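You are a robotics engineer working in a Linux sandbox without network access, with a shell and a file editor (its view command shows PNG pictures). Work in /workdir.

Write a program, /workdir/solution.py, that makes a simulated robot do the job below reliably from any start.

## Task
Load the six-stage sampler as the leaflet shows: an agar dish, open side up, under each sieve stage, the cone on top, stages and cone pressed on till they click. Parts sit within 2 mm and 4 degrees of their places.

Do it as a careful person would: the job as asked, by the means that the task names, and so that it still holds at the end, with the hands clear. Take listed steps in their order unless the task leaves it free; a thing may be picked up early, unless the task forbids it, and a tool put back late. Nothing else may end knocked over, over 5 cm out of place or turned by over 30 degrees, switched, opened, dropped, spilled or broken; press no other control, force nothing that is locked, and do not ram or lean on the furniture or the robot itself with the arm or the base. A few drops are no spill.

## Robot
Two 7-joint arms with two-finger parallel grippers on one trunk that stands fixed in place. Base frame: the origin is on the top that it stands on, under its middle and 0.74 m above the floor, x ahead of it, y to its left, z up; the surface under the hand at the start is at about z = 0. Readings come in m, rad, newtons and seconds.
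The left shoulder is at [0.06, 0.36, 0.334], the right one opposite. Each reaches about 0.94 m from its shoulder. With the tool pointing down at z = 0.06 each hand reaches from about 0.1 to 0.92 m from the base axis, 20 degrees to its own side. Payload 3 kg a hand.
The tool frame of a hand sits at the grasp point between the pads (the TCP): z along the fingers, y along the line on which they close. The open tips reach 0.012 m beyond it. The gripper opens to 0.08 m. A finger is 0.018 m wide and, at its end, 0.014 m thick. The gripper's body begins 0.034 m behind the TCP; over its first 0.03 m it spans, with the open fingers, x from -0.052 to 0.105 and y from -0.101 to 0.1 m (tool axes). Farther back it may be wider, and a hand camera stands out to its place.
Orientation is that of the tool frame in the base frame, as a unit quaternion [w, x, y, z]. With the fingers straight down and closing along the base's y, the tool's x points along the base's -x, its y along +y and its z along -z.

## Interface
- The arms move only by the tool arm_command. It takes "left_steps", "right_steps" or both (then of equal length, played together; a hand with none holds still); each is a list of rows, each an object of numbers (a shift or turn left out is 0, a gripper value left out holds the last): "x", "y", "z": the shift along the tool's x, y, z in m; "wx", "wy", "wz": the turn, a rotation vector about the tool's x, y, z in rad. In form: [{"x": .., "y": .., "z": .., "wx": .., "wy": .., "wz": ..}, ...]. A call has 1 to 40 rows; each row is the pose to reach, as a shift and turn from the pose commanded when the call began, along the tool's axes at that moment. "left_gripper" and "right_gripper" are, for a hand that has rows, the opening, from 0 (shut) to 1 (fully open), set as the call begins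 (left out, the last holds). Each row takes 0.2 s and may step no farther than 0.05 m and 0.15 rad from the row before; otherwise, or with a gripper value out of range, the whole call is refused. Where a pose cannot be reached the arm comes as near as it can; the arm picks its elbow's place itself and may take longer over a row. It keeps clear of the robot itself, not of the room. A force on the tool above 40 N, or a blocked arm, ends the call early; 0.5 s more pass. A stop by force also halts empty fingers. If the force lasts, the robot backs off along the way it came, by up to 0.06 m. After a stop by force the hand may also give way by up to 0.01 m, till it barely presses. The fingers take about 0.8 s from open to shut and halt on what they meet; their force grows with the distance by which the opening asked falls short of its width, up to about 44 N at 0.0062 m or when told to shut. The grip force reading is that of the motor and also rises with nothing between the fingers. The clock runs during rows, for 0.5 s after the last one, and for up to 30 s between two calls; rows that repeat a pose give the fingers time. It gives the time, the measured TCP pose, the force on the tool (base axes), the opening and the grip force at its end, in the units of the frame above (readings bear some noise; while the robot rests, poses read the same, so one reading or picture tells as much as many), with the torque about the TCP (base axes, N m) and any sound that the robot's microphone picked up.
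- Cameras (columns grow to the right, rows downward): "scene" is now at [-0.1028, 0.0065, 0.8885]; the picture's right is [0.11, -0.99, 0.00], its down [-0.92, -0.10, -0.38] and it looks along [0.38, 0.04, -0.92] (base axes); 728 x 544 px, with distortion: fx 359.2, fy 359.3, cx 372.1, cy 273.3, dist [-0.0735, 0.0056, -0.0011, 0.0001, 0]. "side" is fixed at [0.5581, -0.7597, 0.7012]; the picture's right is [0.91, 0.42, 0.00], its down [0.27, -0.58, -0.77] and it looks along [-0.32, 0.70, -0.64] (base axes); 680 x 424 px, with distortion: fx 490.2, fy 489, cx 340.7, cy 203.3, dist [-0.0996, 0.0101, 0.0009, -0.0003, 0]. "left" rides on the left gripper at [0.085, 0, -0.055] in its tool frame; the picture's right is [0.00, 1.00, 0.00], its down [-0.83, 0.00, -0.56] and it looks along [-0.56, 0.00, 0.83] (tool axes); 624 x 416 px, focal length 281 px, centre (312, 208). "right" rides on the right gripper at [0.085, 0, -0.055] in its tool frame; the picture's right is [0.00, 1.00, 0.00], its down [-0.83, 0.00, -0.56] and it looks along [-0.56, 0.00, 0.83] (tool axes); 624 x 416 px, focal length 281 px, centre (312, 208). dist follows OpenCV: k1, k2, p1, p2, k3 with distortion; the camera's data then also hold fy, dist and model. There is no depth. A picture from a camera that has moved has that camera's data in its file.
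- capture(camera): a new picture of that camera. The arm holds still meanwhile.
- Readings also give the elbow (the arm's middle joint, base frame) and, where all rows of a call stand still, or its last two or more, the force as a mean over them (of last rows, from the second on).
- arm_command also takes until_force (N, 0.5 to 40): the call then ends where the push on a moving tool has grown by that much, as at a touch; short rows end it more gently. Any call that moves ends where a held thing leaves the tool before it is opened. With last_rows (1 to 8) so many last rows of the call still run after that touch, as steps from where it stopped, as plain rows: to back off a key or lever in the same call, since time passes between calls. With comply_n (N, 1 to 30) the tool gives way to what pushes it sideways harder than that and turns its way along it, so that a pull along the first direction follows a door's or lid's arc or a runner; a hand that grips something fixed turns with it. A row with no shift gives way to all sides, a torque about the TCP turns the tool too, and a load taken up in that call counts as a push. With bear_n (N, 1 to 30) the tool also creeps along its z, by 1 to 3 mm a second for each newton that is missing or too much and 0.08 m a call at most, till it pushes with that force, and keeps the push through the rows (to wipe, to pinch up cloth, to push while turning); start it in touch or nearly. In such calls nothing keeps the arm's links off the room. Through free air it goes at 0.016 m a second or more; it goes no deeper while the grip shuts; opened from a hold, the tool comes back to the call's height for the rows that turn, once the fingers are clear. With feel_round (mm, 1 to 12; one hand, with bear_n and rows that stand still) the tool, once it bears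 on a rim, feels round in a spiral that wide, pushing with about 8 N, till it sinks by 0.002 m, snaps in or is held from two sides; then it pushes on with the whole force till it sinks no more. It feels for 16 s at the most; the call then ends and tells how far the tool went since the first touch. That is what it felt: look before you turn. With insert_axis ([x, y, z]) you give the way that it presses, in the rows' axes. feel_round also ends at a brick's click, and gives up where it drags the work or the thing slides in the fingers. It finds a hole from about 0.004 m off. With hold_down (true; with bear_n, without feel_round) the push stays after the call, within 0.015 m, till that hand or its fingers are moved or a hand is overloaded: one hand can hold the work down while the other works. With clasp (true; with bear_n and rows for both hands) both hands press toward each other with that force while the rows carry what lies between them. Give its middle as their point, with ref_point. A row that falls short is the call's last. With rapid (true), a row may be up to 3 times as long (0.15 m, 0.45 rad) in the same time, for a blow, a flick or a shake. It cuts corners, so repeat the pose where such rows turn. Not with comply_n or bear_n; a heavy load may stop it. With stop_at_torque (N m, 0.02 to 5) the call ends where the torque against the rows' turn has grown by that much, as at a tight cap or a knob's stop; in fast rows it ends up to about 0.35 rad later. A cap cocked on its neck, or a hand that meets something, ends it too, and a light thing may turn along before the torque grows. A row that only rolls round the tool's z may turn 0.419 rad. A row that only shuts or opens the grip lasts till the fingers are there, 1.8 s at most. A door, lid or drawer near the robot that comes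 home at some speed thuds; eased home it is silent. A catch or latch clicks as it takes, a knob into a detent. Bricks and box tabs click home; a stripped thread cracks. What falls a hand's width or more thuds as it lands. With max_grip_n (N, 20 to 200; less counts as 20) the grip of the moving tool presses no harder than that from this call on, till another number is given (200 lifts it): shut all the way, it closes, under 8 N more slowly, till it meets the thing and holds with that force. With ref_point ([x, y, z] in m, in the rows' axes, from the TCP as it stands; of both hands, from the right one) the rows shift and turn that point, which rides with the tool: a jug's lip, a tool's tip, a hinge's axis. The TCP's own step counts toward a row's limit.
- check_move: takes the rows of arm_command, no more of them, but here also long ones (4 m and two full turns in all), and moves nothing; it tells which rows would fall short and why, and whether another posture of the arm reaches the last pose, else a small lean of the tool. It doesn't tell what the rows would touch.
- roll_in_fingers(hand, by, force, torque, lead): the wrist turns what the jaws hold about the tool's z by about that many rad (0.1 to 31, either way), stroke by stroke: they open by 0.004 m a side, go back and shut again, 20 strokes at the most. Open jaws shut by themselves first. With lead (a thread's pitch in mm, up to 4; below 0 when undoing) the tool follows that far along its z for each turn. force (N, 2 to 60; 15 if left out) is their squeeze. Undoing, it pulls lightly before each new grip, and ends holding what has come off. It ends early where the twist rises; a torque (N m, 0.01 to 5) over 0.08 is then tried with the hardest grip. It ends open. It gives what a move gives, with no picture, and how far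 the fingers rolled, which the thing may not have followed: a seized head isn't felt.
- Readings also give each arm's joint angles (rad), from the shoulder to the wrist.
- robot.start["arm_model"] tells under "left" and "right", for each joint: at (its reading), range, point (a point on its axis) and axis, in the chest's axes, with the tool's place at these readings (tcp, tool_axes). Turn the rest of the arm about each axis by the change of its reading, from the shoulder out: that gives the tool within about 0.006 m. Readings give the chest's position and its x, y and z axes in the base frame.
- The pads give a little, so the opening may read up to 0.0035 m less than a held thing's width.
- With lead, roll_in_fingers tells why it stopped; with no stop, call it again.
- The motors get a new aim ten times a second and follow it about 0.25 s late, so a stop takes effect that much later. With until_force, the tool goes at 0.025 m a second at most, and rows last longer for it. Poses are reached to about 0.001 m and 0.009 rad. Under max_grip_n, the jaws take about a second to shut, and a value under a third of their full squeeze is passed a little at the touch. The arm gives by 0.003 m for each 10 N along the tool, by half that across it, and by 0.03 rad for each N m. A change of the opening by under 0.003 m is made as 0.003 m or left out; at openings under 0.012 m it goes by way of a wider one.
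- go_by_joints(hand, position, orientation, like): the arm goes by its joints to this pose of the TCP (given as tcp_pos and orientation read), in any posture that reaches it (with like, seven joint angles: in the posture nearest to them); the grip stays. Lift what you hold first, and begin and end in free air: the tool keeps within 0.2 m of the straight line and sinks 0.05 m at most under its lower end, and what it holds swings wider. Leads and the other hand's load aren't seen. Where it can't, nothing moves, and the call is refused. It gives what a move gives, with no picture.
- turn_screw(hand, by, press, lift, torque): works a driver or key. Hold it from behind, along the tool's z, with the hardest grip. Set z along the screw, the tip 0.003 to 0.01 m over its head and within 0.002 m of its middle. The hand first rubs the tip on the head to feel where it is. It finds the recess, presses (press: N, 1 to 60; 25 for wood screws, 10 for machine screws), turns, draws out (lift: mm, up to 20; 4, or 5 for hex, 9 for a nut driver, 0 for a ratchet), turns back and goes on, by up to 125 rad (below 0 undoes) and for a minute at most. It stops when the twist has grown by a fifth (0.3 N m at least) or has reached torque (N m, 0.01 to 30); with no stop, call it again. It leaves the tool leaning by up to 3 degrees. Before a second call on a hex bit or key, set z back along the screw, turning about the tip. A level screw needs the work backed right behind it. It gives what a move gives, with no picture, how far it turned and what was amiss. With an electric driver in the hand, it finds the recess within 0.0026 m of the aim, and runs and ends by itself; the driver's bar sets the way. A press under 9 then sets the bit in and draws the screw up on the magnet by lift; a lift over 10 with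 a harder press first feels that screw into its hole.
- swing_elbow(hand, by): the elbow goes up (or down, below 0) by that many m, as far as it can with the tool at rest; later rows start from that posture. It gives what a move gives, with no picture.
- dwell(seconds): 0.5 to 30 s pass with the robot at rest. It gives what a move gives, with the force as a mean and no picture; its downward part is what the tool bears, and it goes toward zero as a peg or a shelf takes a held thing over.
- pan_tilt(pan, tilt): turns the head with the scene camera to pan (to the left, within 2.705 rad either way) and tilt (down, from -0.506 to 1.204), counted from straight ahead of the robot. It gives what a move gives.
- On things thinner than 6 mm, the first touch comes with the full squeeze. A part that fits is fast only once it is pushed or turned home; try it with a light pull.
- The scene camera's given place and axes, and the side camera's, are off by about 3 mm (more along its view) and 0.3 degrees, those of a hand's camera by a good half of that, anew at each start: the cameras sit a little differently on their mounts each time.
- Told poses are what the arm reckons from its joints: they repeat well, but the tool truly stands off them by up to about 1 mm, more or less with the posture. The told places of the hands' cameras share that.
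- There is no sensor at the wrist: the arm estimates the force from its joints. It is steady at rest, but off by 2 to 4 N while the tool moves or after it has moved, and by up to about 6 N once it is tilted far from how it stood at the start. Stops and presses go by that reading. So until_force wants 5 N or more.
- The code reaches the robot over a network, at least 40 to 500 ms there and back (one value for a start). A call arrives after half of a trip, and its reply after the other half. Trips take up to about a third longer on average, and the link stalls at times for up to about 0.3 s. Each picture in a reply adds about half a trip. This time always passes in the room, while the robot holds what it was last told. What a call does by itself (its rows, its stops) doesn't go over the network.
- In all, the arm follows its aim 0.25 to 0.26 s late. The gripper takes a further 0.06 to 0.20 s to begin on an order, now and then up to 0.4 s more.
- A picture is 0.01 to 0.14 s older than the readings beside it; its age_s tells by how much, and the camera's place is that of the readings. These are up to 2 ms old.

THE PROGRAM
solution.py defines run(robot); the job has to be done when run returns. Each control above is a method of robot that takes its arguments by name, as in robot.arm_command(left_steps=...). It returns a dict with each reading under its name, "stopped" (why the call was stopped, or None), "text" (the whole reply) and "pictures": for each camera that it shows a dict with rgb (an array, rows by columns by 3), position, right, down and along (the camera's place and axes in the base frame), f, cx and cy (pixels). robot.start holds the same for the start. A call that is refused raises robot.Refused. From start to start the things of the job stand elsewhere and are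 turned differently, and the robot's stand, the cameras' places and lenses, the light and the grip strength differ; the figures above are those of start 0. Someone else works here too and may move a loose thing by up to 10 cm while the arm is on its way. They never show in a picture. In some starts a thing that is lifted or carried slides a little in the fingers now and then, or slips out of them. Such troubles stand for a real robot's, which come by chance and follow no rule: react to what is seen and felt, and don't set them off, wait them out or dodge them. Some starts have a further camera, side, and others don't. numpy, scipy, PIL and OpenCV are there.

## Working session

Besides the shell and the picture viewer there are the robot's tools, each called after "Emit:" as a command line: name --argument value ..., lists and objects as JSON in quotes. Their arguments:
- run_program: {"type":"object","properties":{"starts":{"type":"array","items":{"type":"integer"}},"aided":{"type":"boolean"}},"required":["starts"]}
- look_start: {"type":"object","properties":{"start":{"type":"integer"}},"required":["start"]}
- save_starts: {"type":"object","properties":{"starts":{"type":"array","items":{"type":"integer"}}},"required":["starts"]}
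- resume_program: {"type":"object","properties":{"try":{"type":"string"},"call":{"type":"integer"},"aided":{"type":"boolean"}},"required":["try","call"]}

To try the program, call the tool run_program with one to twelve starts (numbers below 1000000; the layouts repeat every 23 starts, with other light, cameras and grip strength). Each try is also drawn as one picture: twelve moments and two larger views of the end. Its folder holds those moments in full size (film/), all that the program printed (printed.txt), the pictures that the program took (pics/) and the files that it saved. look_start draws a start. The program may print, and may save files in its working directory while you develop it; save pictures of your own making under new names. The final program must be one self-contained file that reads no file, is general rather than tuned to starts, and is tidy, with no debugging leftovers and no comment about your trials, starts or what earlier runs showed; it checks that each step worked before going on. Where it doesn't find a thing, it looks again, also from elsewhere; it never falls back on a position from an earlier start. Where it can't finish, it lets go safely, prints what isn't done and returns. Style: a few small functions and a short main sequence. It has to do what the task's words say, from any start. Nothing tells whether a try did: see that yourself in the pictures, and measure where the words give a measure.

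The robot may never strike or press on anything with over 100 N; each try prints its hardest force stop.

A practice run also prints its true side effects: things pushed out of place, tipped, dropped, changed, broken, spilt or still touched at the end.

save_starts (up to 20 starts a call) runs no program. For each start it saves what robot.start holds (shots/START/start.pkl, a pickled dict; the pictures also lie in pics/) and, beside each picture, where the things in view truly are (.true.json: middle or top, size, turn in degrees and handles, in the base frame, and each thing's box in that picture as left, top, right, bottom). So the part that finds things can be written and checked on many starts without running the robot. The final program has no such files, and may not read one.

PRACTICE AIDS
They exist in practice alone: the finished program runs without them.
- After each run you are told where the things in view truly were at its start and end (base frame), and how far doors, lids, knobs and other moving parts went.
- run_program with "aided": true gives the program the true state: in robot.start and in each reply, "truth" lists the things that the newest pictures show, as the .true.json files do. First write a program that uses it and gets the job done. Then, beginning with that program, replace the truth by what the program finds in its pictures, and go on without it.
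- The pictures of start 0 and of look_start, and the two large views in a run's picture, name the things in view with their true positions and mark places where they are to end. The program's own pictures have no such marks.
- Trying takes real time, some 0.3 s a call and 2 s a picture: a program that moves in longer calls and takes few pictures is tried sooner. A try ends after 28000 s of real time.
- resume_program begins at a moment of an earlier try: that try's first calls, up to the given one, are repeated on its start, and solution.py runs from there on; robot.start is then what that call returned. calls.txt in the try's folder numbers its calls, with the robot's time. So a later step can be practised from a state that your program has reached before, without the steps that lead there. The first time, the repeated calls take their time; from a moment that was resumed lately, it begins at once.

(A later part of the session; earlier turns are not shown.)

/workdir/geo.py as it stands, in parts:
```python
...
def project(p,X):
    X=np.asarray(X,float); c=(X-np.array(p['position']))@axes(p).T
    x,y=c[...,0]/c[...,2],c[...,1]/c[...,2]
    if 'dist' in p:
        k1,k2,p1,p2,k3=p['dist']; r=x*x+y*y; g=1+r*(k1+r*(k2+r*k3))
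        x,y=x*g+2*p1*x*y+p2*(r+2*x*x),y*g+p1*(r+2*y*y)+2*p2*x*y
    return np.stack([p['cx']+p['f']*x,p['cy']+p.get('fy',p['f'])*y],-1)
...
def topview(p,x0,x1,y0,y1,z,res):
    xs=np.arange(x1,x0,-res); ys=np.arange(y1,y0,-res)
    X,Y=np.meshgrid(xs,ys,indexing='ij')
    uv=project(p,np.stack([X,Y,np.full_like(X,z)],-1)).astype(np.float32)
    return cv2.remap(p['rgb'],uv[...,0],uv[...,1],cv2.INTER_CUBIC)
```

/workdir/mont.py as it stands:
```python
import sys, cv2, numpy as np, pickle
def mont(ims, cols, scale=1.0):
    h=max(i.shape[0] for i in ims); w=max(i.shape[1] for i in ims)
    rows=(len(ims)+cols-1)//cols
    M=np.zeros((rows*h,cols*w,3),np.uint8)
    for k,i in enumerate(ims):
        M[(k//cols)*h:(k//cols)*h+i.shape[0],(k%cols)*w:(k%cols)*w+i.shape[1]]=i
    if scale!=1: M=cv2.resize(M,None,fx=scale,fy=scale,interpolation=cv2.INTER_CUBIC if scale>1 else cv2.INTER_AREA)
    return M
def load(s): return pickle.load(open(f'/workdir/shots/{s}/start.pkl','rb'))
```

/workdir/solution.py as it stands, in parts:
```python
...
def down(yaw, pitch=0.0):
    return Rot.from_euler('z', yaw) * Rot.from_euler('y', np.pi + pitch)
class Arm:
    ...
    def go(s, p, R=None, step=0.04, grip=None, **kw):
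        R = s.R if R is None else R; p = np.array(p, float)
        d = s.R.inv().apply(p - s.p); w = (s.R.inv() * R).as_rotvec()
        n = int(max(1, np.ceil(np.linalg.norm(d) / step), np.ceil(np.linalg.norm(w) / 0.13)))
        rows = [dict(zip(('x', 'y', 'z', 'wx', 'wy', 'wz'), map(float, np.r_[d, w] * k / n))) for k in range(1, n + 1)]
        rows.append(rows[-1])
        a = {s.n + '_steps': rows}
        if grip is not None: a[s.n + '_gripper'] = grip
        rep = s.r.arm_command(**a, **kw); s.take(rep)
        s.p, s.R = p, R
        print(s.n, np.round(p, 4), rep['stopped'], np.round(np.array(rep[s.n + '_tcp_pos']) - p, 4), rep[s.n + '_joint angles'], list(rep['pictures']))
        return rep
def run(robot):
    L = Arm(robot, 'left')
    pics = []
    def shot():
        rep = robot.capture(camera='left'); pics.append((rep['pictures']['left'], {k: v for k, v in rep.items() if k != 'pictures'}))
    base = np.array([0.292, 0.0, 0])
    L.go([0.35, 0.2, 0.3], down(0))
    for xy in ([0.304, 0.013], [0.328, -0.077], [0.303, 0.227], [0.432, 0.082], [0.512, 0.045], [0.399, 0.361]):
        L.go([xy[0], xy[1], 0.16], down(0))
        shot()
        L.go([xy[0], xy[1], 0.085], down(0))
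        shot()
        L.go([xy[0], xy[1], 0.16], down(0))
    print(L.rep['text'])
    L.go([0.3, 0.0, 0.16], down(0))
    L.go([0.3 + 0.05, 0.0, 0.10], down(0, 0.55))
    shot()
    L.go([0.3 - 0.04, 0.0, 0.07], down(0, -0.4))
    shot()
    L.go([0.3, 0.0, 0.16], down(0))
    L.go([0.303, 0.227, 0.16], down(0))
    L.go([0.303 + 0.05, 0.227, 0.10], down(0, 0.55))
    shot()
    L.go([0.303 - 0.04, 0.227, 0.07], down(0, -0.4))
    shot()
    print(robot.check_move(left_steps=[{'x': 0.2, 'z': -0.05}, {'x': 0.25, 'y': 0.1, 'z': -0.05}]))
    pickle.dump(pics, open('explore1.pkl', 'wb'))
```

View /workdir/v/e1.png

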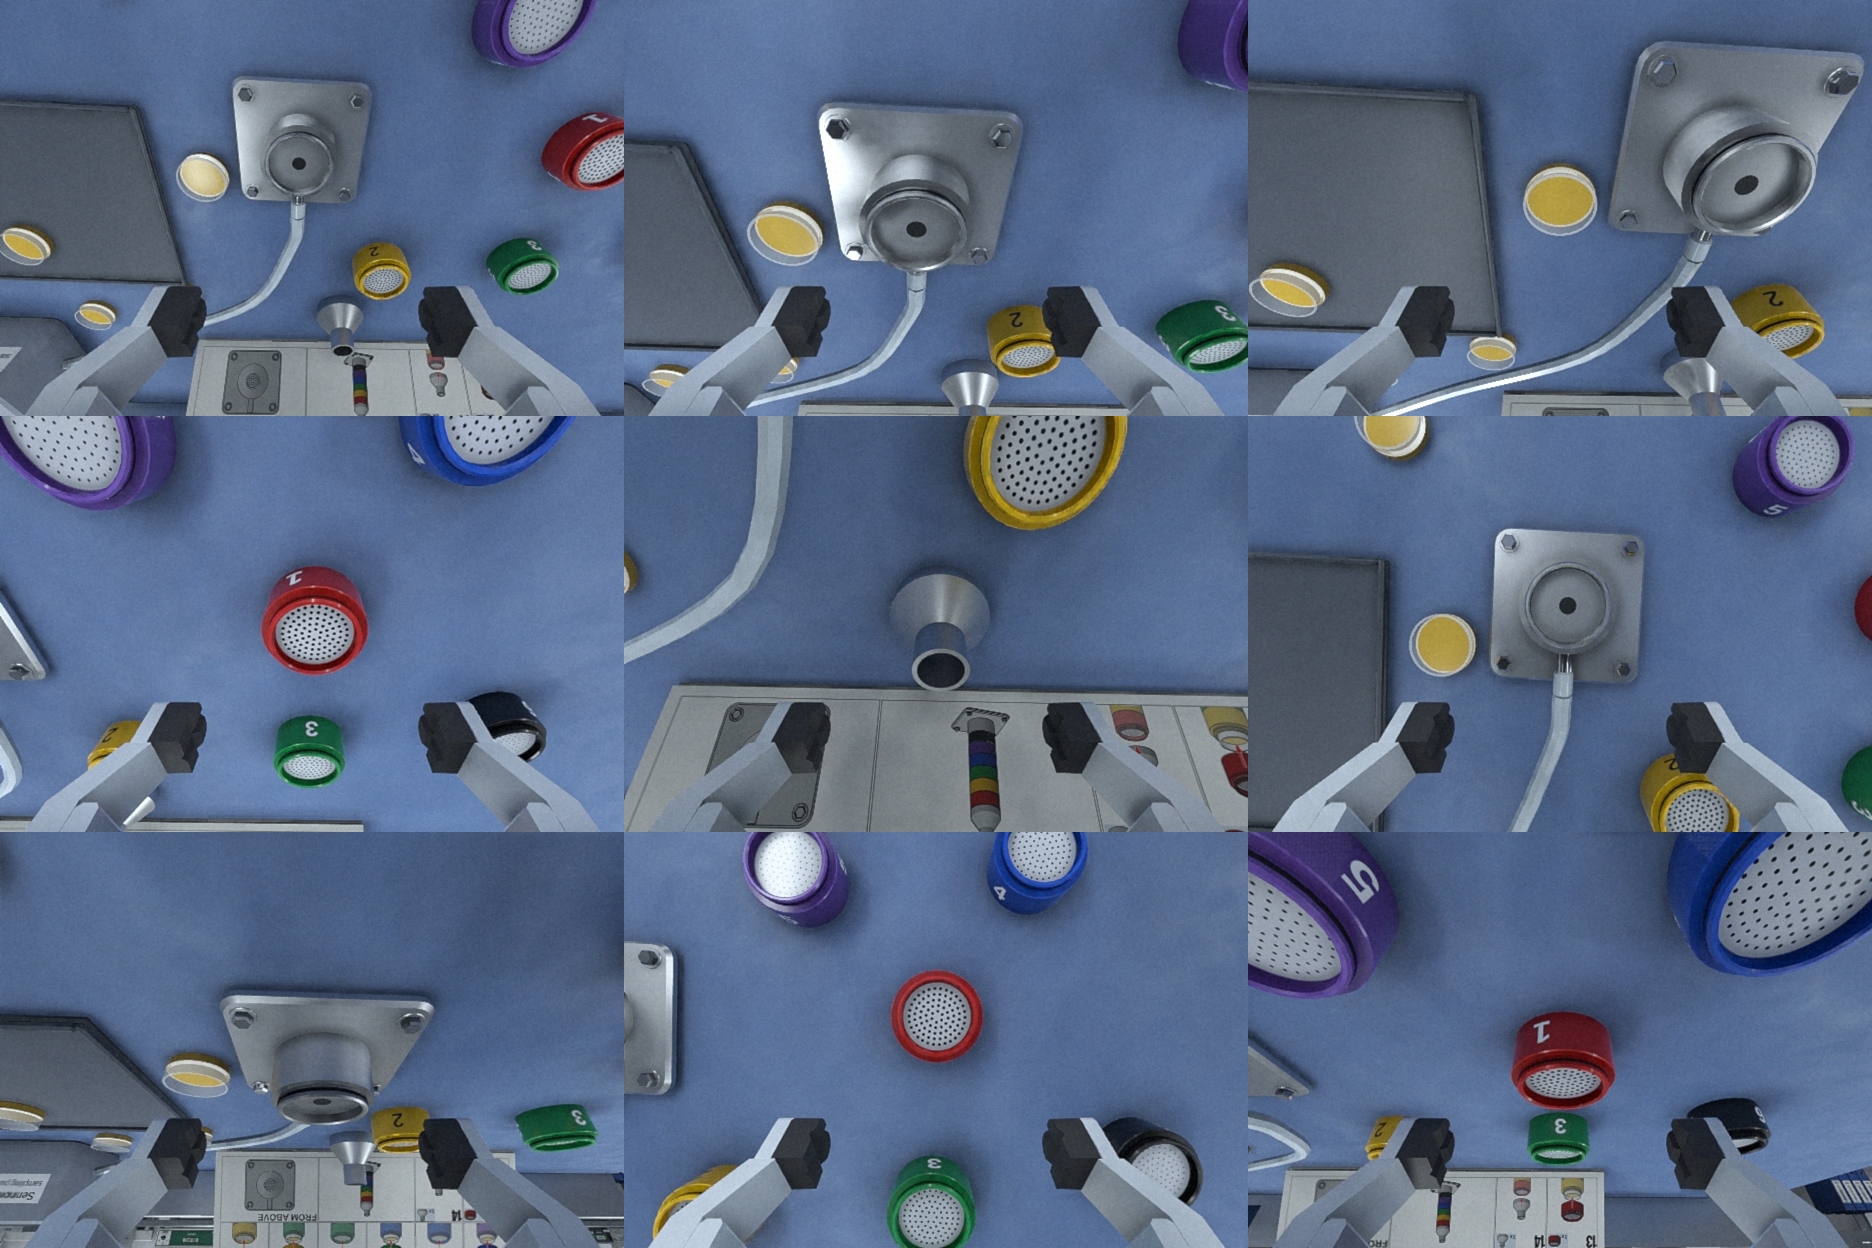

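```bash
cd /workdir; python3 -c "
from mont import *; from geo import *
P=pickle.load(open('runs/003_start3/explore1.pkl','rb'))
def crop(i,c,r=80,s=4):
    p=P[i][0]; u,v=project(p,c).astype(int); im=cv2.copyMakeBorder(p['rgb'][:,:,::-1],200,200,200,200,0)
    return cv2.resize(im[v+200-r:v+200+r,u+200-r:u+200+r],None,fx=s,fy=s,interpolation=cv2.INTER_CUBIC)[::-1,::-1]
b=[0.304,0.013,0.03]
cv2.imwrite('v/e2.png',mont([crop(13,b),crop(3,b),crop(15,[0.303,0.227,0.015]),crop(1,[0.328,-0.077,0.007],53,6),crop(9,[0.512,0.045,0.026]),crop(5,[0.303,0.227,0.015],64,5)],3))
"
```

```text
(no output)
```

View /workdir/v/e2.png

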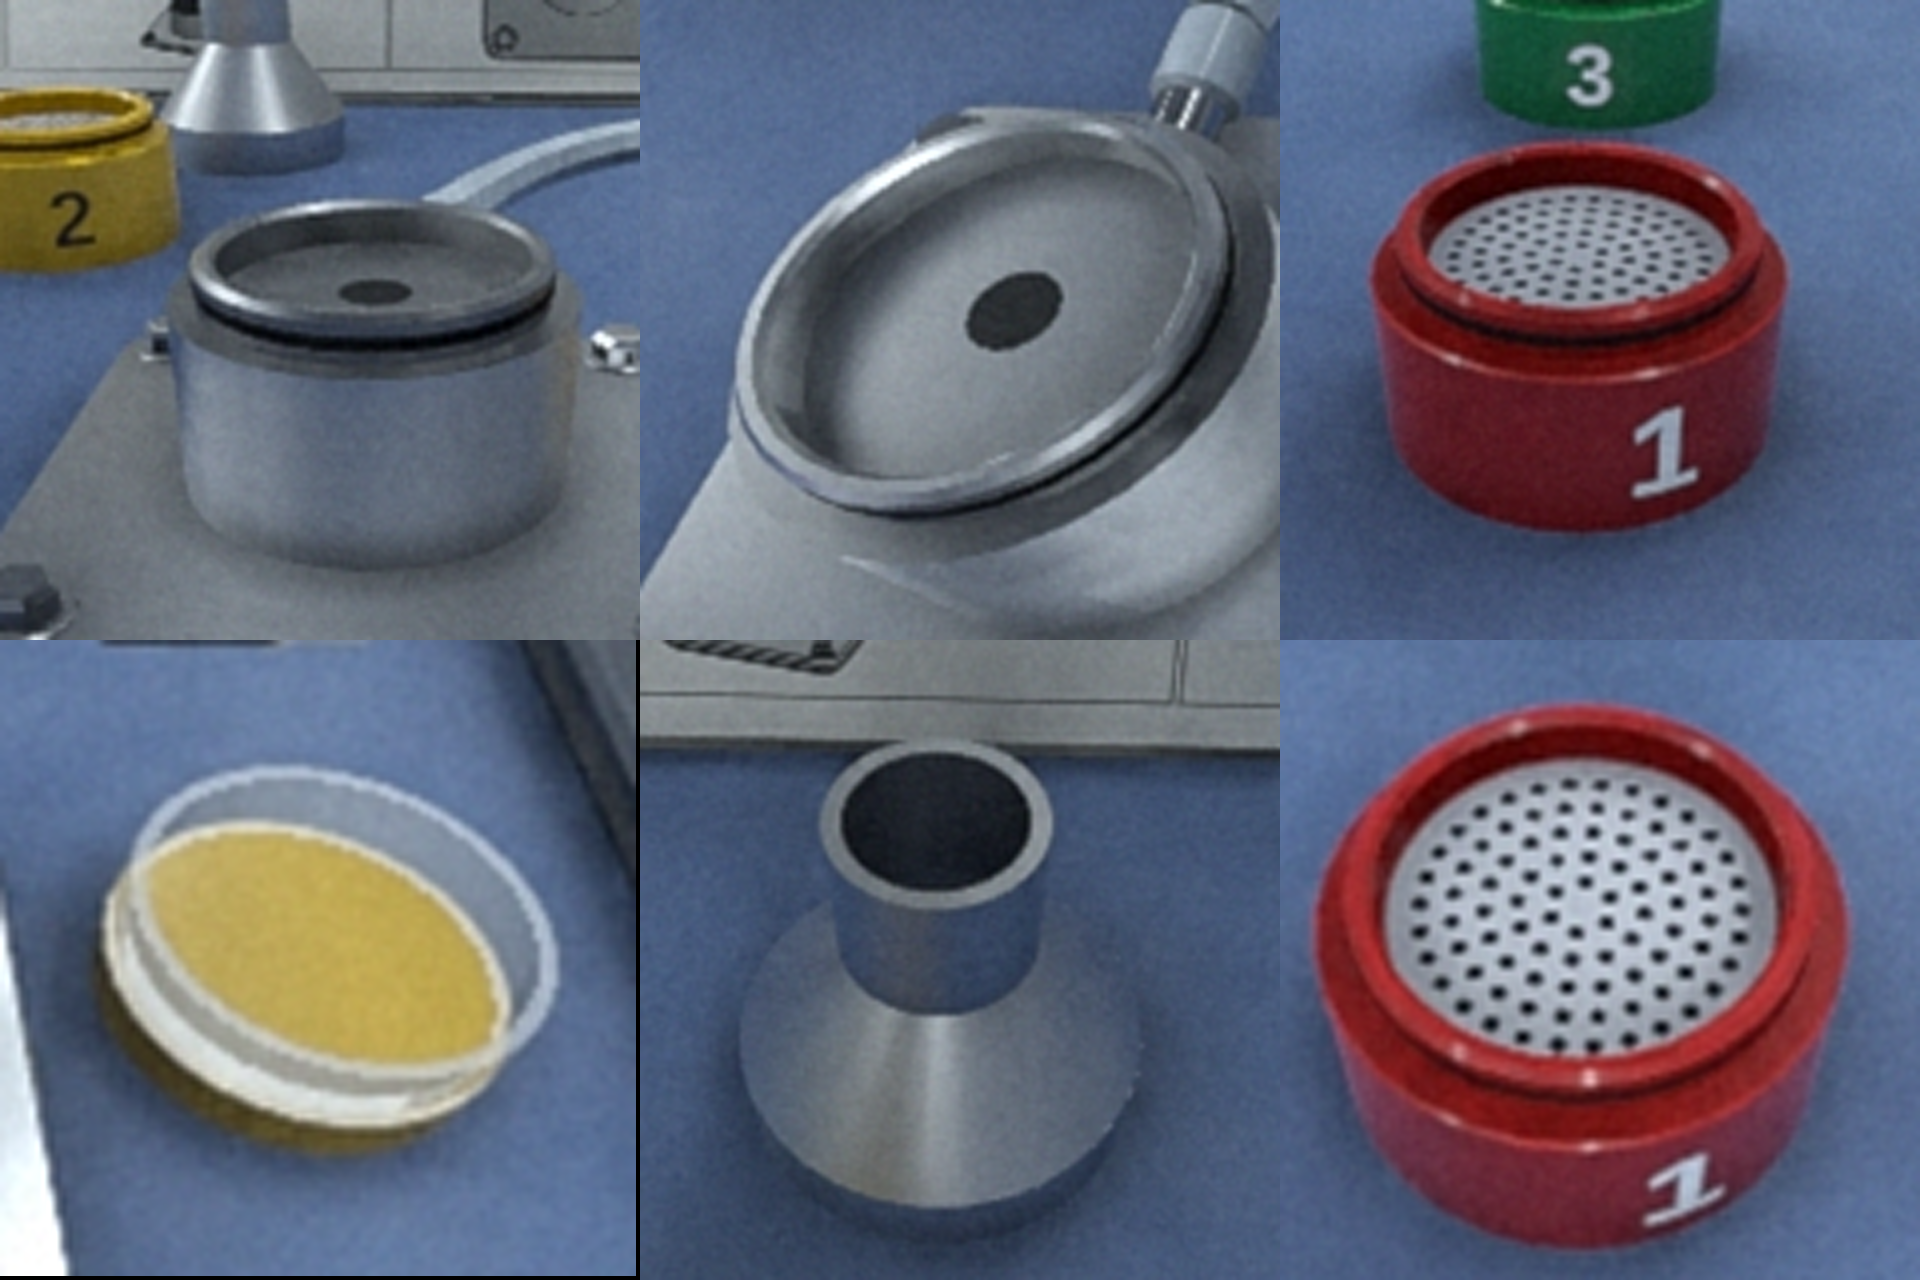

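```bash
cd /workdir; cat > fit1.py <<'E'
from mont import *; from geo import *
from scipy.optimize import least_squares
from scipy.ndimage import map_coordinates, gaussian_filter
P=pickle.load(open('runs/003_start3/explore1.pkl','rb'))
# dark hole triangulation
obs=[]
for i,uv in ((0,(299,163)),(1,(292,229)),(3,(498,185)),(12,(319,190)),(13,(322,270))):
    p=P[i][0]; g=p['rgb'].mean(2); u,v=uv; w=g[v-16:v+17,u-16:u+17]
    lo=w[14:19,14:19].mean(); hi=np.median(np.r_[w[:,0],w[:,-1]]); m=(w<(lo+hi)/2).astype(np.uint8)
    n,l,st,c=cv2.connectedComponentsWithStats(m); k=l[16,16]; obs.append((p,c[k]+[u-16,v-16])); print(st[k],c[k])
for off in (0,0.5):
    r=least_squares(lambda X:np.concatenate([project(p,X)-uv-off for p,uv in obs]),[0.3,0.01,0.03]); print(off,r.x,r.fun.round(2))
B=r.x
def rz(p,c,name):
    # radial/height accumulator of edge strength for circles about a vertical axis
    g=gaussian_filter(p['rgb'].astype(float),(0.6,0.6,0))
    th=np.linspace(0,2*np.pi,120,endpoint=False)
    R=np.arange(0.002,0.032,0.0001); Z=np.arange(0.058,-0.002,-0.0002)
    out=np.zeros((len(Z),len(R)-1))
    for a,z in enumerate(Z):
        X=np.stack([c[0]+R[:,None]*np.cos(th),c[1]+R[:,None]*np.sin(th),np.full((len(R),len(th)),z)],-1)
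        uv=project(p,X)-0.5
        I=np.stack([map_coordinates(g[...,k],[uv[...,1],uv[...,0]],order=1) for k in range(3)],-1)
        out[a]=np.sqrt(np.linalg.norm(np.diff(I,axis=0),axis=2)).mean(1)
    return out,R,Z
from scipy.ndimage import maximum_filter
def peaks(ids,c,name):
    o=0
    for i in ids:
        a,R,Z=rz(P[i][0],c,name); o=o+a/a.mean()
    m=(maximum_filter(o,(9,9))==o); k=np.argwhere(m); k=k[np.argsort(-o[m])][:12]
    print(name,[(round(R[b]*1000+.05,1),round(Z[a]*1000,1),round(o[a,b],2)) for a,b in k])
peaks((0,1,3,12,13),B,'base')
# stage centre from sieve
peaks((4,5,14,15),[0.303,0.227],'stage')
peaks((1,2,3,12),[0.328,-0.077],'dish')
peaks((8,9,7,0),[0.512,0.045],'cone')
E
python3 fit1.py | sed 's/np.float64//g'
```

```text
[  9  11  14  12 133] [15.52631579 16.33082707]
[  6   8  21  16 246] [16.         15.96747967]
[  4   6  24  20 344] [15.77906977 15.77325581]
[  8   7  17  18 233] [16.22317597 15.21888412]
[ 7 13 18  6 86] [15.65116279 15.39534884]
0 [0.30273438 0.00420481 0.03347423] [ 0.5   0.04  0.08  0.4   0.61  0.17  0.19 -0.04 -1.39 -0.8 ]
0.5 [0.30298263 0.00446909 0.03359044] [ 0.38 -0.06  0.13  0.46  0.65  0.31  0.17 -0.1  -1.39 -0.92]
base [((4.8), (33.6), (15.5)), ((23.6), (38.2), (10.49)), ((23.1), (36.0), (10.23)), ((20.9), (38.4), (9.97)), ((21.5), (39.2), (9.74)), ((24.0), (35.6), (9.56)), ((22.6), (39.0), (9.41)), ((22.2), (34.2), (9.11)), ((21.4), (33.0), (9.07)), ((27.4), (33.6), (8.34)), ((4.4), (44.0), (7.5)), ((4.4), (42.0), (7.3))]
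stage [((2.9), (18.2), (5.95)), ((19.0), (32.0), (5.9)), ((2.0), (33.2), (5.9)), ((2.4), (47.8), (5.88)), ((19.4), (29.8), (5.85)), ((3.7), (32.6), (5.84)), ((5.5), (32.0), (5.71)), ((6.2), (31.0), (5.71)), ((5.5), (28.4), (5.65)), ((19.5), (27.0), (5.63)), ((3.2), (30.6), (5.62)), ((3.8), (22.2), (5.6))]
dish [((19.5), (3.8), (11.16)), ((20.2), (5.0), (11.11)), ((19.1), (14.2), (10.1)), ((20.4), (10.4), (9.52)), ((21.3), (8.4), (9.52)), ((17.8), (7.2), (9.23)), ((18.1), (12.8), (8.96)), ((2.0), (44.0), (6.01)), ((2.3), (40.4), (5.45)), ((2.2), (48.0), (5.45)), ((3.4), (41.6), (5.37)), ((2.0), (41.6), (5.32))]
cone [((10.8), (51.4), (9.59)), ((11.8), (51.0), (9.36)), ((8.3), (51.4), (8.78)), ((5.0), (41.6), (5.92)), ((5.6), (42.6), (5.88)), ((4.8), (19.6), (5.77)), ((14.1), (52.8), (5.76)), ((15.0), (48.8), (5.69)), ((6.6), (18.2), (5.66)), ((2.7), (57.6), (5.49)), ((3.2), (57.4), (5.48)), ((3.4), (20.4), (5.48))]
```

```bash
cd /workdir; python3 - <<'E'
s=open('solution.py').read()
head=s[:s.index('def run')].replace("""print(s.n, np.round(p, 4), rep['stopped'], np.round(np.array(rep[s.n + '_tcp_pos']) - p, 4), rep[s.n + '_joint angles'], list(rep['pictures']))""",
"""print(s.n, np.round(p, 4), rep['stopped'], np.round(np.array(rep[s.n + '_tcp_pos']) - p, 4), 'F', rep[s.n + '_wrist_force'], 'T', rep[s.n + '_torque'], rep[s.n + '_opening'], rep[s.n + '_grip_force'], {k: v for k, v in rep.items() if k not in s.r.start and 'allow' not in k})""")
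open('head.py','w').write(head)
open('solution.py','w').write(head+'''
def run(robot):
    L = Arm(robot, 'left')
    pics = []
    def shot():
        rep = robot.capture(camera='left'); pics.append((rep['pictures']['left'], {k: v for k, v in rep.items() if k != 'pictures'}))
    bx, by = 0.3028, 0.0043
    L.go([0.35, 0.2, 0.3], down(0))
    seat = 0.034
    for (dx, dy), (sx, sy), off in (((0.328, -0.077), (0.399, 0.361), 0), ((0.482, -0.136), (0.216, 0.141), 0.0015)):
        L.go([dx, dy, 0.13], down(0), grip=0.8)
        L.go([dx, dy, 0.0185], down(0)); shot()
        L.go(L.p, grip=0, max_grip_n=20); shot()
        L.go([dx, dy, 0.13]); shot()
        L.go([bx, by, 0.13]); shot()
        L.go([bx + off, by, seat + 0.0185 + 0.02]); shot()
        for h in (0.007, 0.005, 0.003, 0.001, 0, -0.001, -0.002):
            L.go([bx + off, by, seat + 0.0185 + h])
        shot()
        L.go(L.p, grip=0.7)
        L.go([bx, by, 0.14], grip=1.0); shot()
        L.go([sx, sy, 0.14])
        L.go([sx, sy, 0.016]); shot()
        L.go(L.p, grip=0, max_grip_n=200); shot()
        L.go([sx, sy, 0.14]); shot()
        L.go([bx, by, 0.14]); shot()
        L.go([bx, by, seat + 0.016 + 0.03]); shot()
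        for h in (0.016, 0.013, 0.010, 0.007, 0.005, 0.004, 0.003, 0.002, 0.001, 0, -0.001, -0.002, -0.003, -0.004, -0.005, -0.006, -0.007, -0.008, 0):
            L.go([bx + off, by, seat + 0.016 + h])
        shot()
        L.go(L.p, grip=1.0)
        L.go([bx, by, 0.14]); shot()
        seat += 0.025
    cx, cy = 0.512, 0.045
    L.go([cx, cy, 0.14])
    L.go([cx, cy, 0.014]); shot()
    L.go(L.p, grip=0); shot()
    L.go([cx, cy, 0.14]); shot()
    L.go([bx, by, 0.14]); shot()
    for h in (0.016, 0.007, 0.005, 0.004, 0.003, 0.002, 0.001, 0, -0.001, -0.002, -0.003, -0.004, -0.005, -0.006, -0.007, -0.008, 0):
        L.go([bx, by, seat + 0.014 + h])
    shot()
    L.go(L.p, grip=1.0)
    L.go([bx, by, 0.2]); shot()
    pickle.dump(pics, open('explore2.pkl', 'wb'))
''')
E
```

```text
(no output)
```

Emit:
run_program --starts '[3]'

```text
start 3: the program ran to its end; ended at 138 s after 143 calls; force stops 0; side effects: none; picture: runs/004_start3/film.png
truly, at the start (base frame, m): small agar dish middle [0.328, -0.077, 0.007], turned -72.0 degrees; small agar dish middle [0.513, -0.245, 0.007], turned 5.0 degrees; small agar dish middle [0.186, -0.107, 0.007], turned -125.0 degrees; small agar dish middle [0.399, -0.262, 0.011], turned 174.0 degrees; small agar dish middle [0.482, -0.136, 0.007], turned 109.0 degrees; small agar dish middle [0.325, -0.315, 0.011], turned 22.0 degrees; sieve stage middle [0.399, 0.361, 0.015], turned 116.0 degrees; sieve stage middle [0.216, 0.141, 0.015], turned -165.0 degrees; sieve stage middle [0.207, 0.287, 0.015], turned 161.0 degrees; sieve stage middle [0.426, 0.224, 0.015], turned 146.0 degrees; sieve stage middle [0.432, 0.082, 0.015], turned 170.0 degrees; sieve stage middle [0.303, 0.227, 0.015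], turned -67.0 degrees; inlet cone middle [0.512, 0.045, 0.026], turned 107.0 degrees; leaflet middle [0.672, 0.071, 0.133], turned -92.0 degrees
truly, at the end (base frame, m): small agar dish middle [0.303, 0.003, 0.041], turned -74.0 degrees; small agar dish middle [0.513, -0.245, 0.007], turned 5.0 degrees; small agar dish middle [0.186, -0.107, 0.007], turned -125.0 degrees; small agar dish middle [0.399, -0.257, 0.011], turned 174.0 degrees; small agar dish middle [0.304, 0.003, 0.065], turned 109.0 degrees; small agar dish middle [0.325, -0.309, 0.011], turned 22.0 degrees; sieve stage middle [0.303, 0.003, 0.049], turned 116.0 degrees; sieve stage middle [0.303, 0.003, 0.073], turned -165.0 degrees; sieve stage middle [0.207, 0.287, 0.015], turned 161.0 degrees; sieve stage middle [0.426, 0.224, 0.015], turned 146.0 degrees; sieve stage middle [0.432, 0.082, 0.015], turned 170.0 degrees; sieve stage middle [0.303, 0.227, 0.015], turned -67.0 degrees; inlet cone middle [0.303, 0.003, 0.108], turned 104.0 degrees; dish tray middle [0.359, -0.245, 0.005], turned -93.0 degrees; leaflet middle [0.672, 0.071, 0.133], turned -92.0 degrees
1, -0.22, 0.77]}
left [0.512 0.045 0.14 ] None [-0.0008  0.0001 -0.0001] F [-0.1, -1.0, -0.2] T [0.08, 0.01, -0.2] 0.0536 41.2 {}
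left [0.3028 0.0043 0.14  ] None [-0.0002  0.0007  0.0003] F [0.0, -1.6, -0.8] T [0.16, -0.06, -0.05] 0.0532 39.8 {}
left [0.3028 0.0043 0.114 ] None [-0.0006 -0.0001  0.    ] F [-0.3, -0.5, 0.1] T [-0.01, -0.25, -0.22] 0.0532 40.2 {}
left [0.3028 0.0043 0.105 ] None [-0.0002  0.0001 -0.0003] F [-0.2, -1.4, 1.2] T [-0.03, -0.18, -0.02] 0.0532 39.8 {}
left [0.3028 0.0043 0.103 ] None [-0.0002  0.0003  0.001 ] F [-0.2, -0.6, 3.3] T [-0.08, -0.27, 0.01] 0.0532 39.3 {}
left [0.3028 0.0043 0.102 ] None [0.     0.0002 0.0001] F [-1.5, -1.7, 0.5] T [0.01, -0.31, 0.04] 0.0532 39.8 {}
left [0.3028 0.0043 0.101 ] None [0.     0.0004 0.    ] F [-1.8, -2.1, 0.8] T [0.05, -0.3, -0.02] 0.0532 39.9 {}
left [0.3028 0.0043 0.1   ] None [0.0001 0.0001 0.0001] F [-1.3, -1.6, 2.4] T [-0.02, -0.15, -0.02] 0.0532 39.4 {}
left [0.3028 0.0043 0.099 ] None [0.0001 0.0001 0.0011] F [-1.8, -1.1, 4.6] T [-0.03, -0.15, -0.02] 0.0532 39.4 {}
left [0.3028 0.0043 0.098 ] None [0.0001 0.0001 0.0021] F [-2.6, -0.5, 7.7] T [-0.01, -0.14, -0.02] 0.0532 39.2 {}
left [0.3028 0.0043 0.097 ] None [0.     0.0001 0.0031] F [-0.6, -0.4, 10.1] T [0.01, -0.15, -0.03] 0.0532 39.5 {}
left [0.3028 0.0043 0.096 ] None [0.0001 0.0001 0.0041] F [-4.1, 0.7, 13.7] T [0.0, -0.14, -0.01] 0.0532 39.6 {}
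left [0.3028 0.0043 0.095 ] None [0.0001 0.0001 0.0051] F [-2.3, 1.0, 16.3] T [0.02, -0.16, -0.03] 0.0532 38.9 {}
left [0.3028 0.0043 0.094 ] None [0.0001 0.0001 0.0061] F [-2.8, 1.4, 19.2] T [0.03, -0.16, -0.03] 0.0532 39.2 {}
left [0.3028 0.0043 0.093 ] None [0.0001 0.     0.0071] F [-3.7, 2.0, 22.5] T [0.05, -0.15, -0.03] 0.0532 39.8 {}
left [0.3028 0.0043 0.092 ] None [0.0001 0.     0.0081] F [-4.6, 2.7, 25.6] T [0.04, -0.18, -0.03] 0.0532 38.8 {}
left [0.3028 0.0043 0.091 ] None [0.0002 0.     0.0091] F [-5.2, 3.1, 28.7] T [0.07, -0.16, -0.02] 0.0532 39.9 {}
left [0.3028 0.0043 0.09  ] None [0.0002 0.     0.0101] F [-6.1, 3.6, 31.9] T [0.1, -0.17, -0.01] 0.0532 39.3 {}
left [0.3028 0.0043 0.098 ] None [0.0001 0.0001 0.0021] F [0.1, -0.7, 6.9] T [-0.02, -0.25, 0.0] 0.0532 39.4 {}
left [0.3028 0.0043 0.098 ] None [0.0001 0.0001 0.0021] F [-1.4, -1.4, 1.2] T [-0.06, -0.18, -0.02] 0.08 0.1 {'left_mean force': [-1.36, -1.35, 1.3], 'right_mean force': [-0.21, -0.32, 0.88]}
left [0.3028 0.0043 0.2   ] None [-0.0003  0.     -0.0001] F [0.2, 0.2, -1.3] T [-0.14, -0.07, -0.05] 0.08 0.2 {}
```

```bash
cd /workdir; sed -e "s/, 'right_mean force.*//" -e 's/T \[[^]]*\]//' runs/004_start3/printed.txt | sed -n '3,20p;26,44p;52,62p;70,88p' | cut -c6-170; python3 -c "
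from mont import *
P=pickle.load(open('runs/004_start3/explore2.pkl','rb'))
ims=[p['rgb'][:,:,::-1] for p,_ in P]; print(len(ims))
cv2.imwrite('v/e1.png',mont([ims[i][::-1,::-1] for i in (0,3,4,6,10,11,12,13,18,29,31,33)],4,0.8))
"
```

```text
[ 0.328  -0.077   0.0185] None [-0.0009 -0.0006  0.0023] F [-1.1, -1.9, 8.5]  0.064 0.6 {}
[ 0.328  -0.077   0.0185] None [-0.0001 -0.0008  0.0024] F [-0.5, -0.8, 9.6]  0.038 20.3 {'left_mean force': [-0.54, -0.76, 9.76]
[ 0.328 -0.077  0.13 ] None [-0.0006  0.     -0.0009] F [1.2, -1.0, 0.4]  0.038 20.2 {}
[0.3028 0.0043 0.13  ] None [-0.0005  0.     -0.0005] F [0.7, -2.0, 0.3]  0.038 20.0 {}
[0.3028 0.0043 0.0725] None [-0.0007  0.0006 -0.0003] F [-0.4, -0.9, 1.3]  0.038 20.2 {}
[0.3028 0.0043 0.0595] None [-0.0006  0.     -0.0003] F [-0.3, -1.5, 1.9]  0.038 20.0 {}
[0.3028 0.0043 0.0575] None [-0.0005  0.0001 -0.0003] F [0.2, -1.4, 1.5]  0.038 19.9 {}
[0.3028 0.0043 0.0555] None [-0.0003  0.0001 -0.0002] F [-1.4, -0.4, 1.7]  0.038 19.8 {}
[0.3028 0.0043 0.0535] None [ 0.     -0.0001  0.0014] F [-1.6, 1.4, 6.0]  0.038 20.0 {}
[0.3028 0.0043 0.0525] None [ 0.0002 -0.0004  0.0023] F [-2.2, 2.2, 7.2]  0.038 20.1 {}
[0.3028 0.0043 0.0515] None [ 0.0004 -0.0002  0.0034] F [-1.8, 0.0, 7.9]  0.038 19.5 {}
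[0.3028 0.0043 0.0505] None [ 0.0004 -0.0002  0.0043] F [-1.2, 1.4, 12.5]  0.038 19.8 {}
[0.3028 0.0043 0.0505] None [ 0.0004 -0.0002  0.0042] F [-1.8, -0.5, 2.1]  0.056 0.1 {'left_mean force': [-1.78, -0.56, 2.23]
[0.3028 0.0043 0.14  ] None [-0.0005  0.0006 -0.0004] F [-0.1, -1.2, -0.7]  0.08 0.0 {}
[0.399 0.361 0.14 ] None [-0.0008  0.0002 -0.0003] F [-0.5, -1.3, -0.2]  0.08 0.2 {}
[0.399 0.361 0.016] None [-0.0006  0.      0.0003] F [0.2, -1.6, 2.6]  0.08 0.1 {}
[0.399 0.361 0.016] None [-0.0007  0.0001  0.0003] F [0.2, -1.3, 2.8]  0.0548 42.1 {'left_mean force': [0.12, -1.45, 2.88]
[0.399 0.361 0.14 ] None [-0.0008 -0.0003 -0.0001] F [0.2, -0.8, -1.5]  0.0548 41.6 {}
[0.3028 0.0043 0.057 ] None [-0.0003  0.0003 -0.0005] F [-0.8, -0.4, -0.8]  0.0548 42.0 {}
[0.3028 0.0043 0.055 ] None [-0.0004  0.0002 -0.0003] F [0.1, -1.7, -0.5]  0.0548 42.1 {}
[0.3028 0.0043 0.054 ] None [-0.0002  0.0003 -0.0001] F [0.5, -3.6, 0.5]  0.0548 41.9 {}
[0.3028 0.0043 0.053 ] None [-0.0004  0.0001 -0.0004] F [0.0, -2.6, 0.1]  0.0548 42.3 {}
[0.3028 0.0043 0.052 ] None [-0.0004  0.0001  0.0004] F [0.1, -2.0, 0.1]  0.0548 42.2 {}
[0.3028 0.0043 0.051 ] None [0.     0.     0.0003] F [0.4, -1.5, 0.4]  0.0548 42.1 {}
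[0.3028 0.0043 0.05  ] None [ 0.     -0.0001  0.0012] F [-0.5, -1.1, 5.2]  0.0548 42.0 {}
[0.3028 0.0043 0.049 ] None [ 0.0002 -0.0003  0.0022] F [0.3, -2.2, 4.5]  0.0548 41.9 {}
[0.3028 0.0043 0.048 ] None [ 0.0004 -0.0001  0.0031] F [-2.4, 0.6, 14.8]  0.0548 42.1 {}
[0.3028 0.0043 0.047 ] None [ 0.0001 -0.0003  0.0042] F [0.3, -1.1, 5.4]  0.0548 42.1 {}
[0.3028 0.0043 0.046 ] None [-0.0001 -0.0005  0.0041] F [-2.1, -1.1, 12.2]  0.0548 42.2 {'heard': 'snap'}
[0.3028 0.0043 0.045 ] None [-0.0001 -0.0005  0.0051] F [-2.5, -0.4, 15.4]  0.0548 42.0 {}
[0.3028 0.0043 0.044 ] None [-0.0001 -0.0005  0.0061] F [-3.3, 0.4, 18.3]  0.0548 42.3 {}
[0.3028 0.0043 0.043 ] None [-0.0001 -0.0005  0.0071] F [-4.0, 1.3, 21.5]  0.0548 41.7 {}
[0.3028 0.0043 0.042 ] None [-0.0001 -0.0005  0.0081] F [-4.5, 2.3, 24.5]  0.0548 42.3 {}
[0.3028 0.0043 0.05  ] None [-0.0001 -0.0005  0.0001] F [0.0, -4.7, 0.0]  0.0548 42.2 {}
[0.3028 0.0043 0.05  ] None [-0.0001  0.0006  0.0001] F [0.4, -1.4, 0.7]  0.0798 0.1 {'left_mean force': [0.36, -2.02, 0.48]
[0.3028 0.0043 0.14  ] None [-0.0003  0.0005 -0.0002] F [0.1, -1.0, -0.2]  0.0798 0.1 {}
[ 0.482 -0.136  0.13 ] None [-0.0002  0.0002 -0.0003] F [-0.4, 1.6, -0.5]  0.0638 0.2 {}
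[0.3043 0.0043 0.0805] None [-0.0005  0.0003  0.0002] F [1.0, -2.1, 0.4]  0.0388 19.8 {}
[0.3043 0.0043 0.0785] None [-0.0007  0.      0.0018] F [-0.6, -1.2, 4.6]  0.0388 19.6 {}
[0.3043 0.0043 0.0775] None [-0.0008  0.0001 -0.0002] F [-0.1, -1.8, 1.3]  0.0388 19.3 {}
[0.3043 0.0043 0.0765] None [-0.0007  0.0001 -0.0003] F [-2.7, -1.6, 2.3]  0.0388 20.6 {}
[0.3043 0.0043 0.0755] None [-0.0007  0.0001  0.0007] F [-3.3, -0.5, 5.3]  0.0388 20.1 {}
[0.3043 0.0043 0.0755] None [-0.0007  0.0002  0.0007] F [1.0, -1.3, 1.1]  0.0556 0.1 {'left_mean force': [0.77, -1.45, 1.21]
[0.3028 0.0043 0.14  ] None [-0.0007  0.0004 -0.0007] F [-0.5, -3.0, 0.3]  0.0796 0.0 {}
[0.216 0.141 0.14 ] None [-0.0008  0.0007 -0.0007] F [2.6, -1.0, 1.6]  0.0796 0.0 {}
[0.216 0.141 0.016] None [-0.0007 -0.0005  0.0004] F [-0.8, -0.5, 0.3]  0.0796 0.0 {}
[0.216 0.141 0.016] None [-0.0003 -0.0003  0.0003] F [-1.1, -0.7, 0.3]  0.055 42.0 {'left_mean force': [-1.09, -0.7, 0.25]
[0.216 0.141 0.14 ] None [-0.0003  0.0007 -0.0005] F [-0.2, -0.5, -1.6]  0.055 41.8 {}
[0.3043 0.0043 0.079 ] None [-0.0007  0.0004 -0.0003] F [-0.2, -0.7, 2.1]  0.055 41.4 {}
[0.3043 0.0043 0.078 ] None [-0.0007  0.0004  0.0007] F [-0.2, -0.9, 2.1]  0.055 41.8 {}
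[0.3043 0.0043 0.077 ] None [-0.0008  0.0004  0.0014] F [-0.2, -0.7, 4.5]  0.055 41.9 {}
[0.3043 0.0043 0.076 ] None [-0.0011  0.0004  0.0019] F [-0.6, -1.0, 6.5]  0.055 41.8 {}
[0.3043 0.0043 0.075 ] None [-0.001   0.0004  0.0027] F [-2.9, -0.2, 11.6]  0.055 41.9 {}
[0.3043 0.0043 0.074 ] None [-0.0009  0.0004  0.0036] F [-2.6, -0.2, 11.3]  0.055 42.1 {}
[0.3043 0.0043 0.073 ] None [-0.0008  0.0006  0.0022] F [-2.6, -0.3, 8.1]  0.055 41.9 {}
[0.3043 0.0043 0.072 ] None [-0.0008  0.0006  0.0029] F [-4.0, 0.4, 12.0]  0.055 41.9 {}
[0.3043 0.0043 0.071 ] None [-0.0008  0.0006  0.0037] F [-4.8, 1.1, 15.2]  0.055 42.3 {}
[0.3043 0.0043 0.07  ] None [-0.0009  0.0006  0.0047] F [-5.8, 1.8, 18.3]  0.055 42.2 {}
[0.3043 0.0043 0.069 ] None [-0.0012  0.0004  0.0055] F [-7.2, 2.3, 22.4]  0.055 41.8 {}
[0.3043 0.0043 0.068 ] None [-0.0017  0.0006  0.0056] F [-8.8, 1.7, 20.7]  0.055 42.1 {'heard': 'snap'}
[0.3043 0.0043 0.067 ] None [-0.0017  0.0006  0.0066] F [-9.4, 2.8, 27.9]  0.055 42.3 {}
[0.3043 0.0043 0.075 ] None [-0.0011  0.0007 -0.0011] F [-2.6, -1.1, 0.5]  0.055 41.7 {'heard': 'pop'}
[0.3043 0.0043 0.075 ] None [-0.0002  0.0004 -0.0001] F [-1.8, -1.4, 0.8]  0.08 0.0 {'left_mean force': [-1.91, -1.23, 0.75]
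[0.3028 0.0043 0.14  ] None [-0.0007  0.0003 -0.0003] F [-0.5, -0.8, -1.0]  0.08 0.1 {}
[0.512 0.045 0.14 ] None [-0.0002  0.0002 -0.0004] F [0.0, -0.3, 0.5]  0.08 0.1 {}
[0.512 0.045 0.014] None [0.0004 0.     0.0031] F [-0.5, -3.0, 11.7]  0.08 0.1 {}
[0.512 0.045 0.014] None [0.0008 0.0003 0.003 ] F [-0.6, -1.8, 10.3]  0.054 42.2 {'left_mean force': [-1.16, -1.3, 11.14]
34
```

View /workdir/v/e1.png

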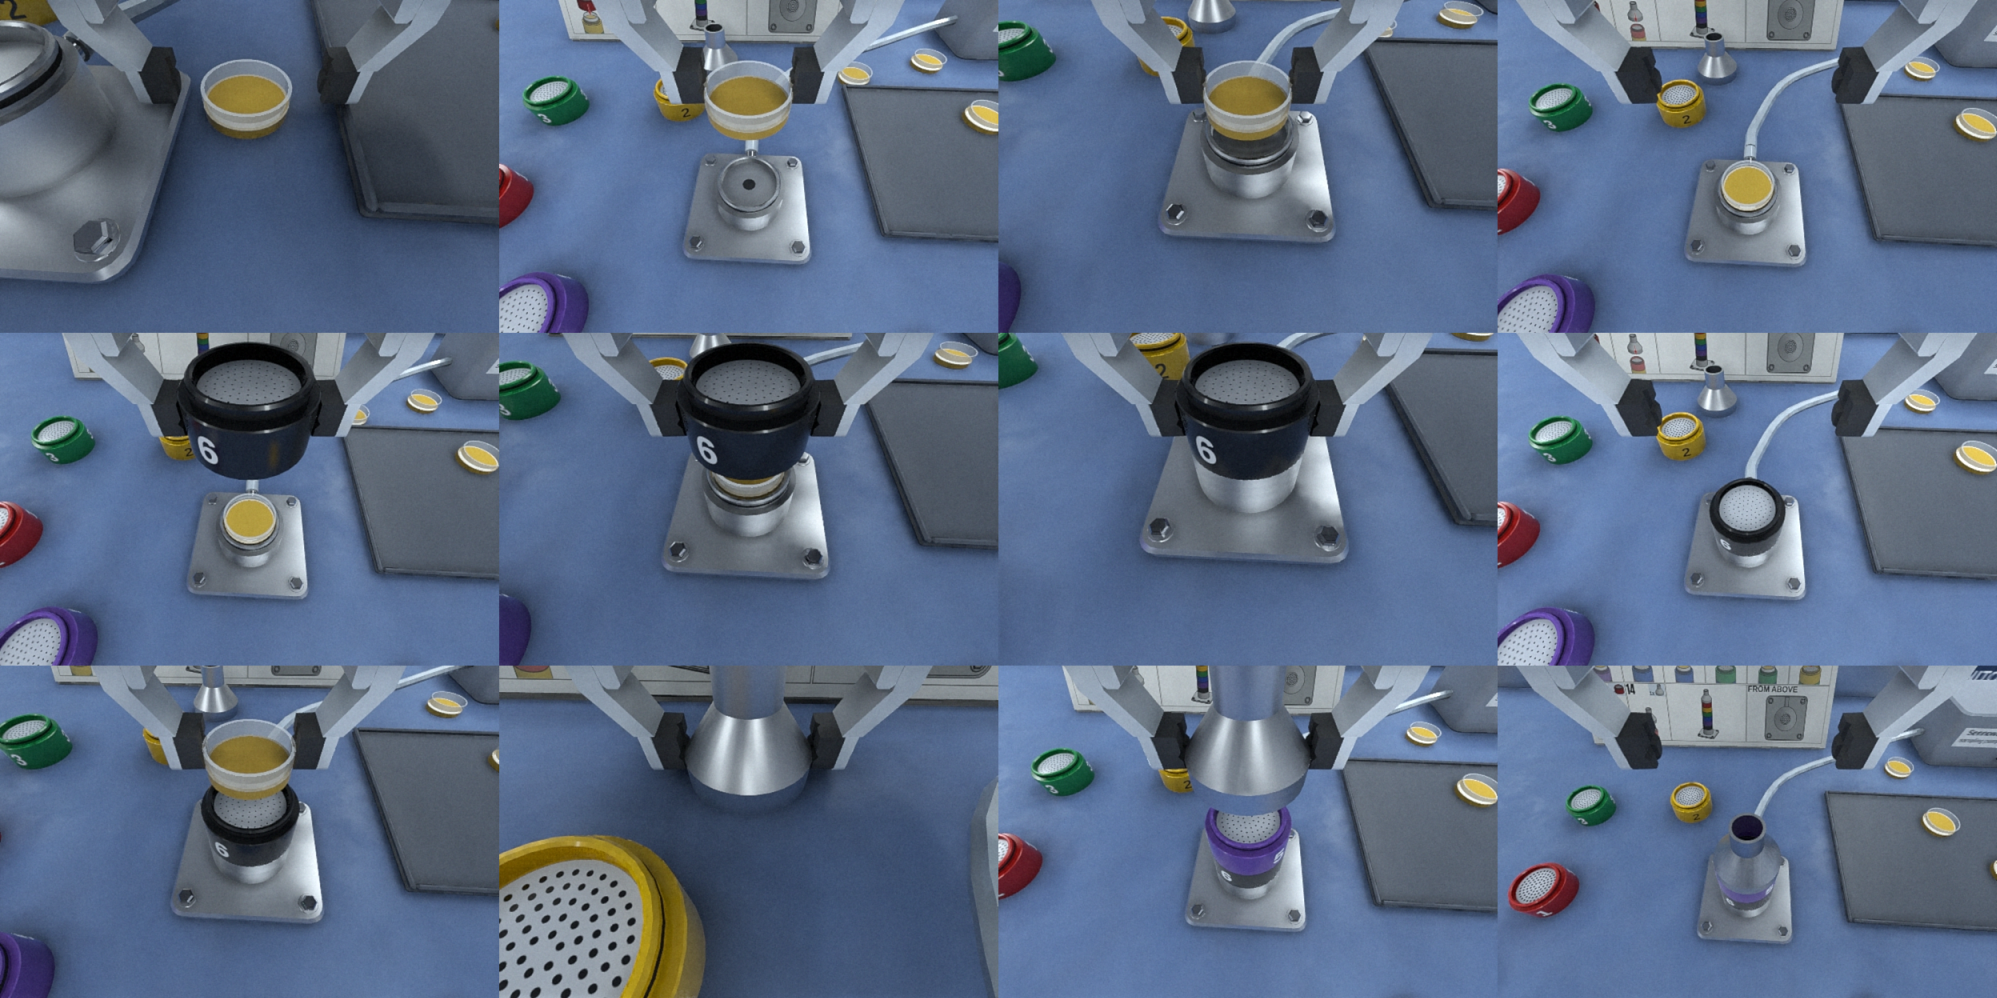

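```bash
cd /workdir; python3 -c "
from mont import *; from geo import *
ims=[]
for s in (0,2,5,7,9,10,13,15,16,20,21,22):
    p=load(s)['pictures']['scene']; t=topview(p,-0.1,0.85,-0.6,0.75,0.01,0.0027)[:,:,::-1].copy()
    cv2.putText(t,str(s),(10,30),0,1,(0,0,255),2); ims.append(t)
cv2.imwrite('v/top.png',mont(ims,4))
"
```

```text
(no output)
```

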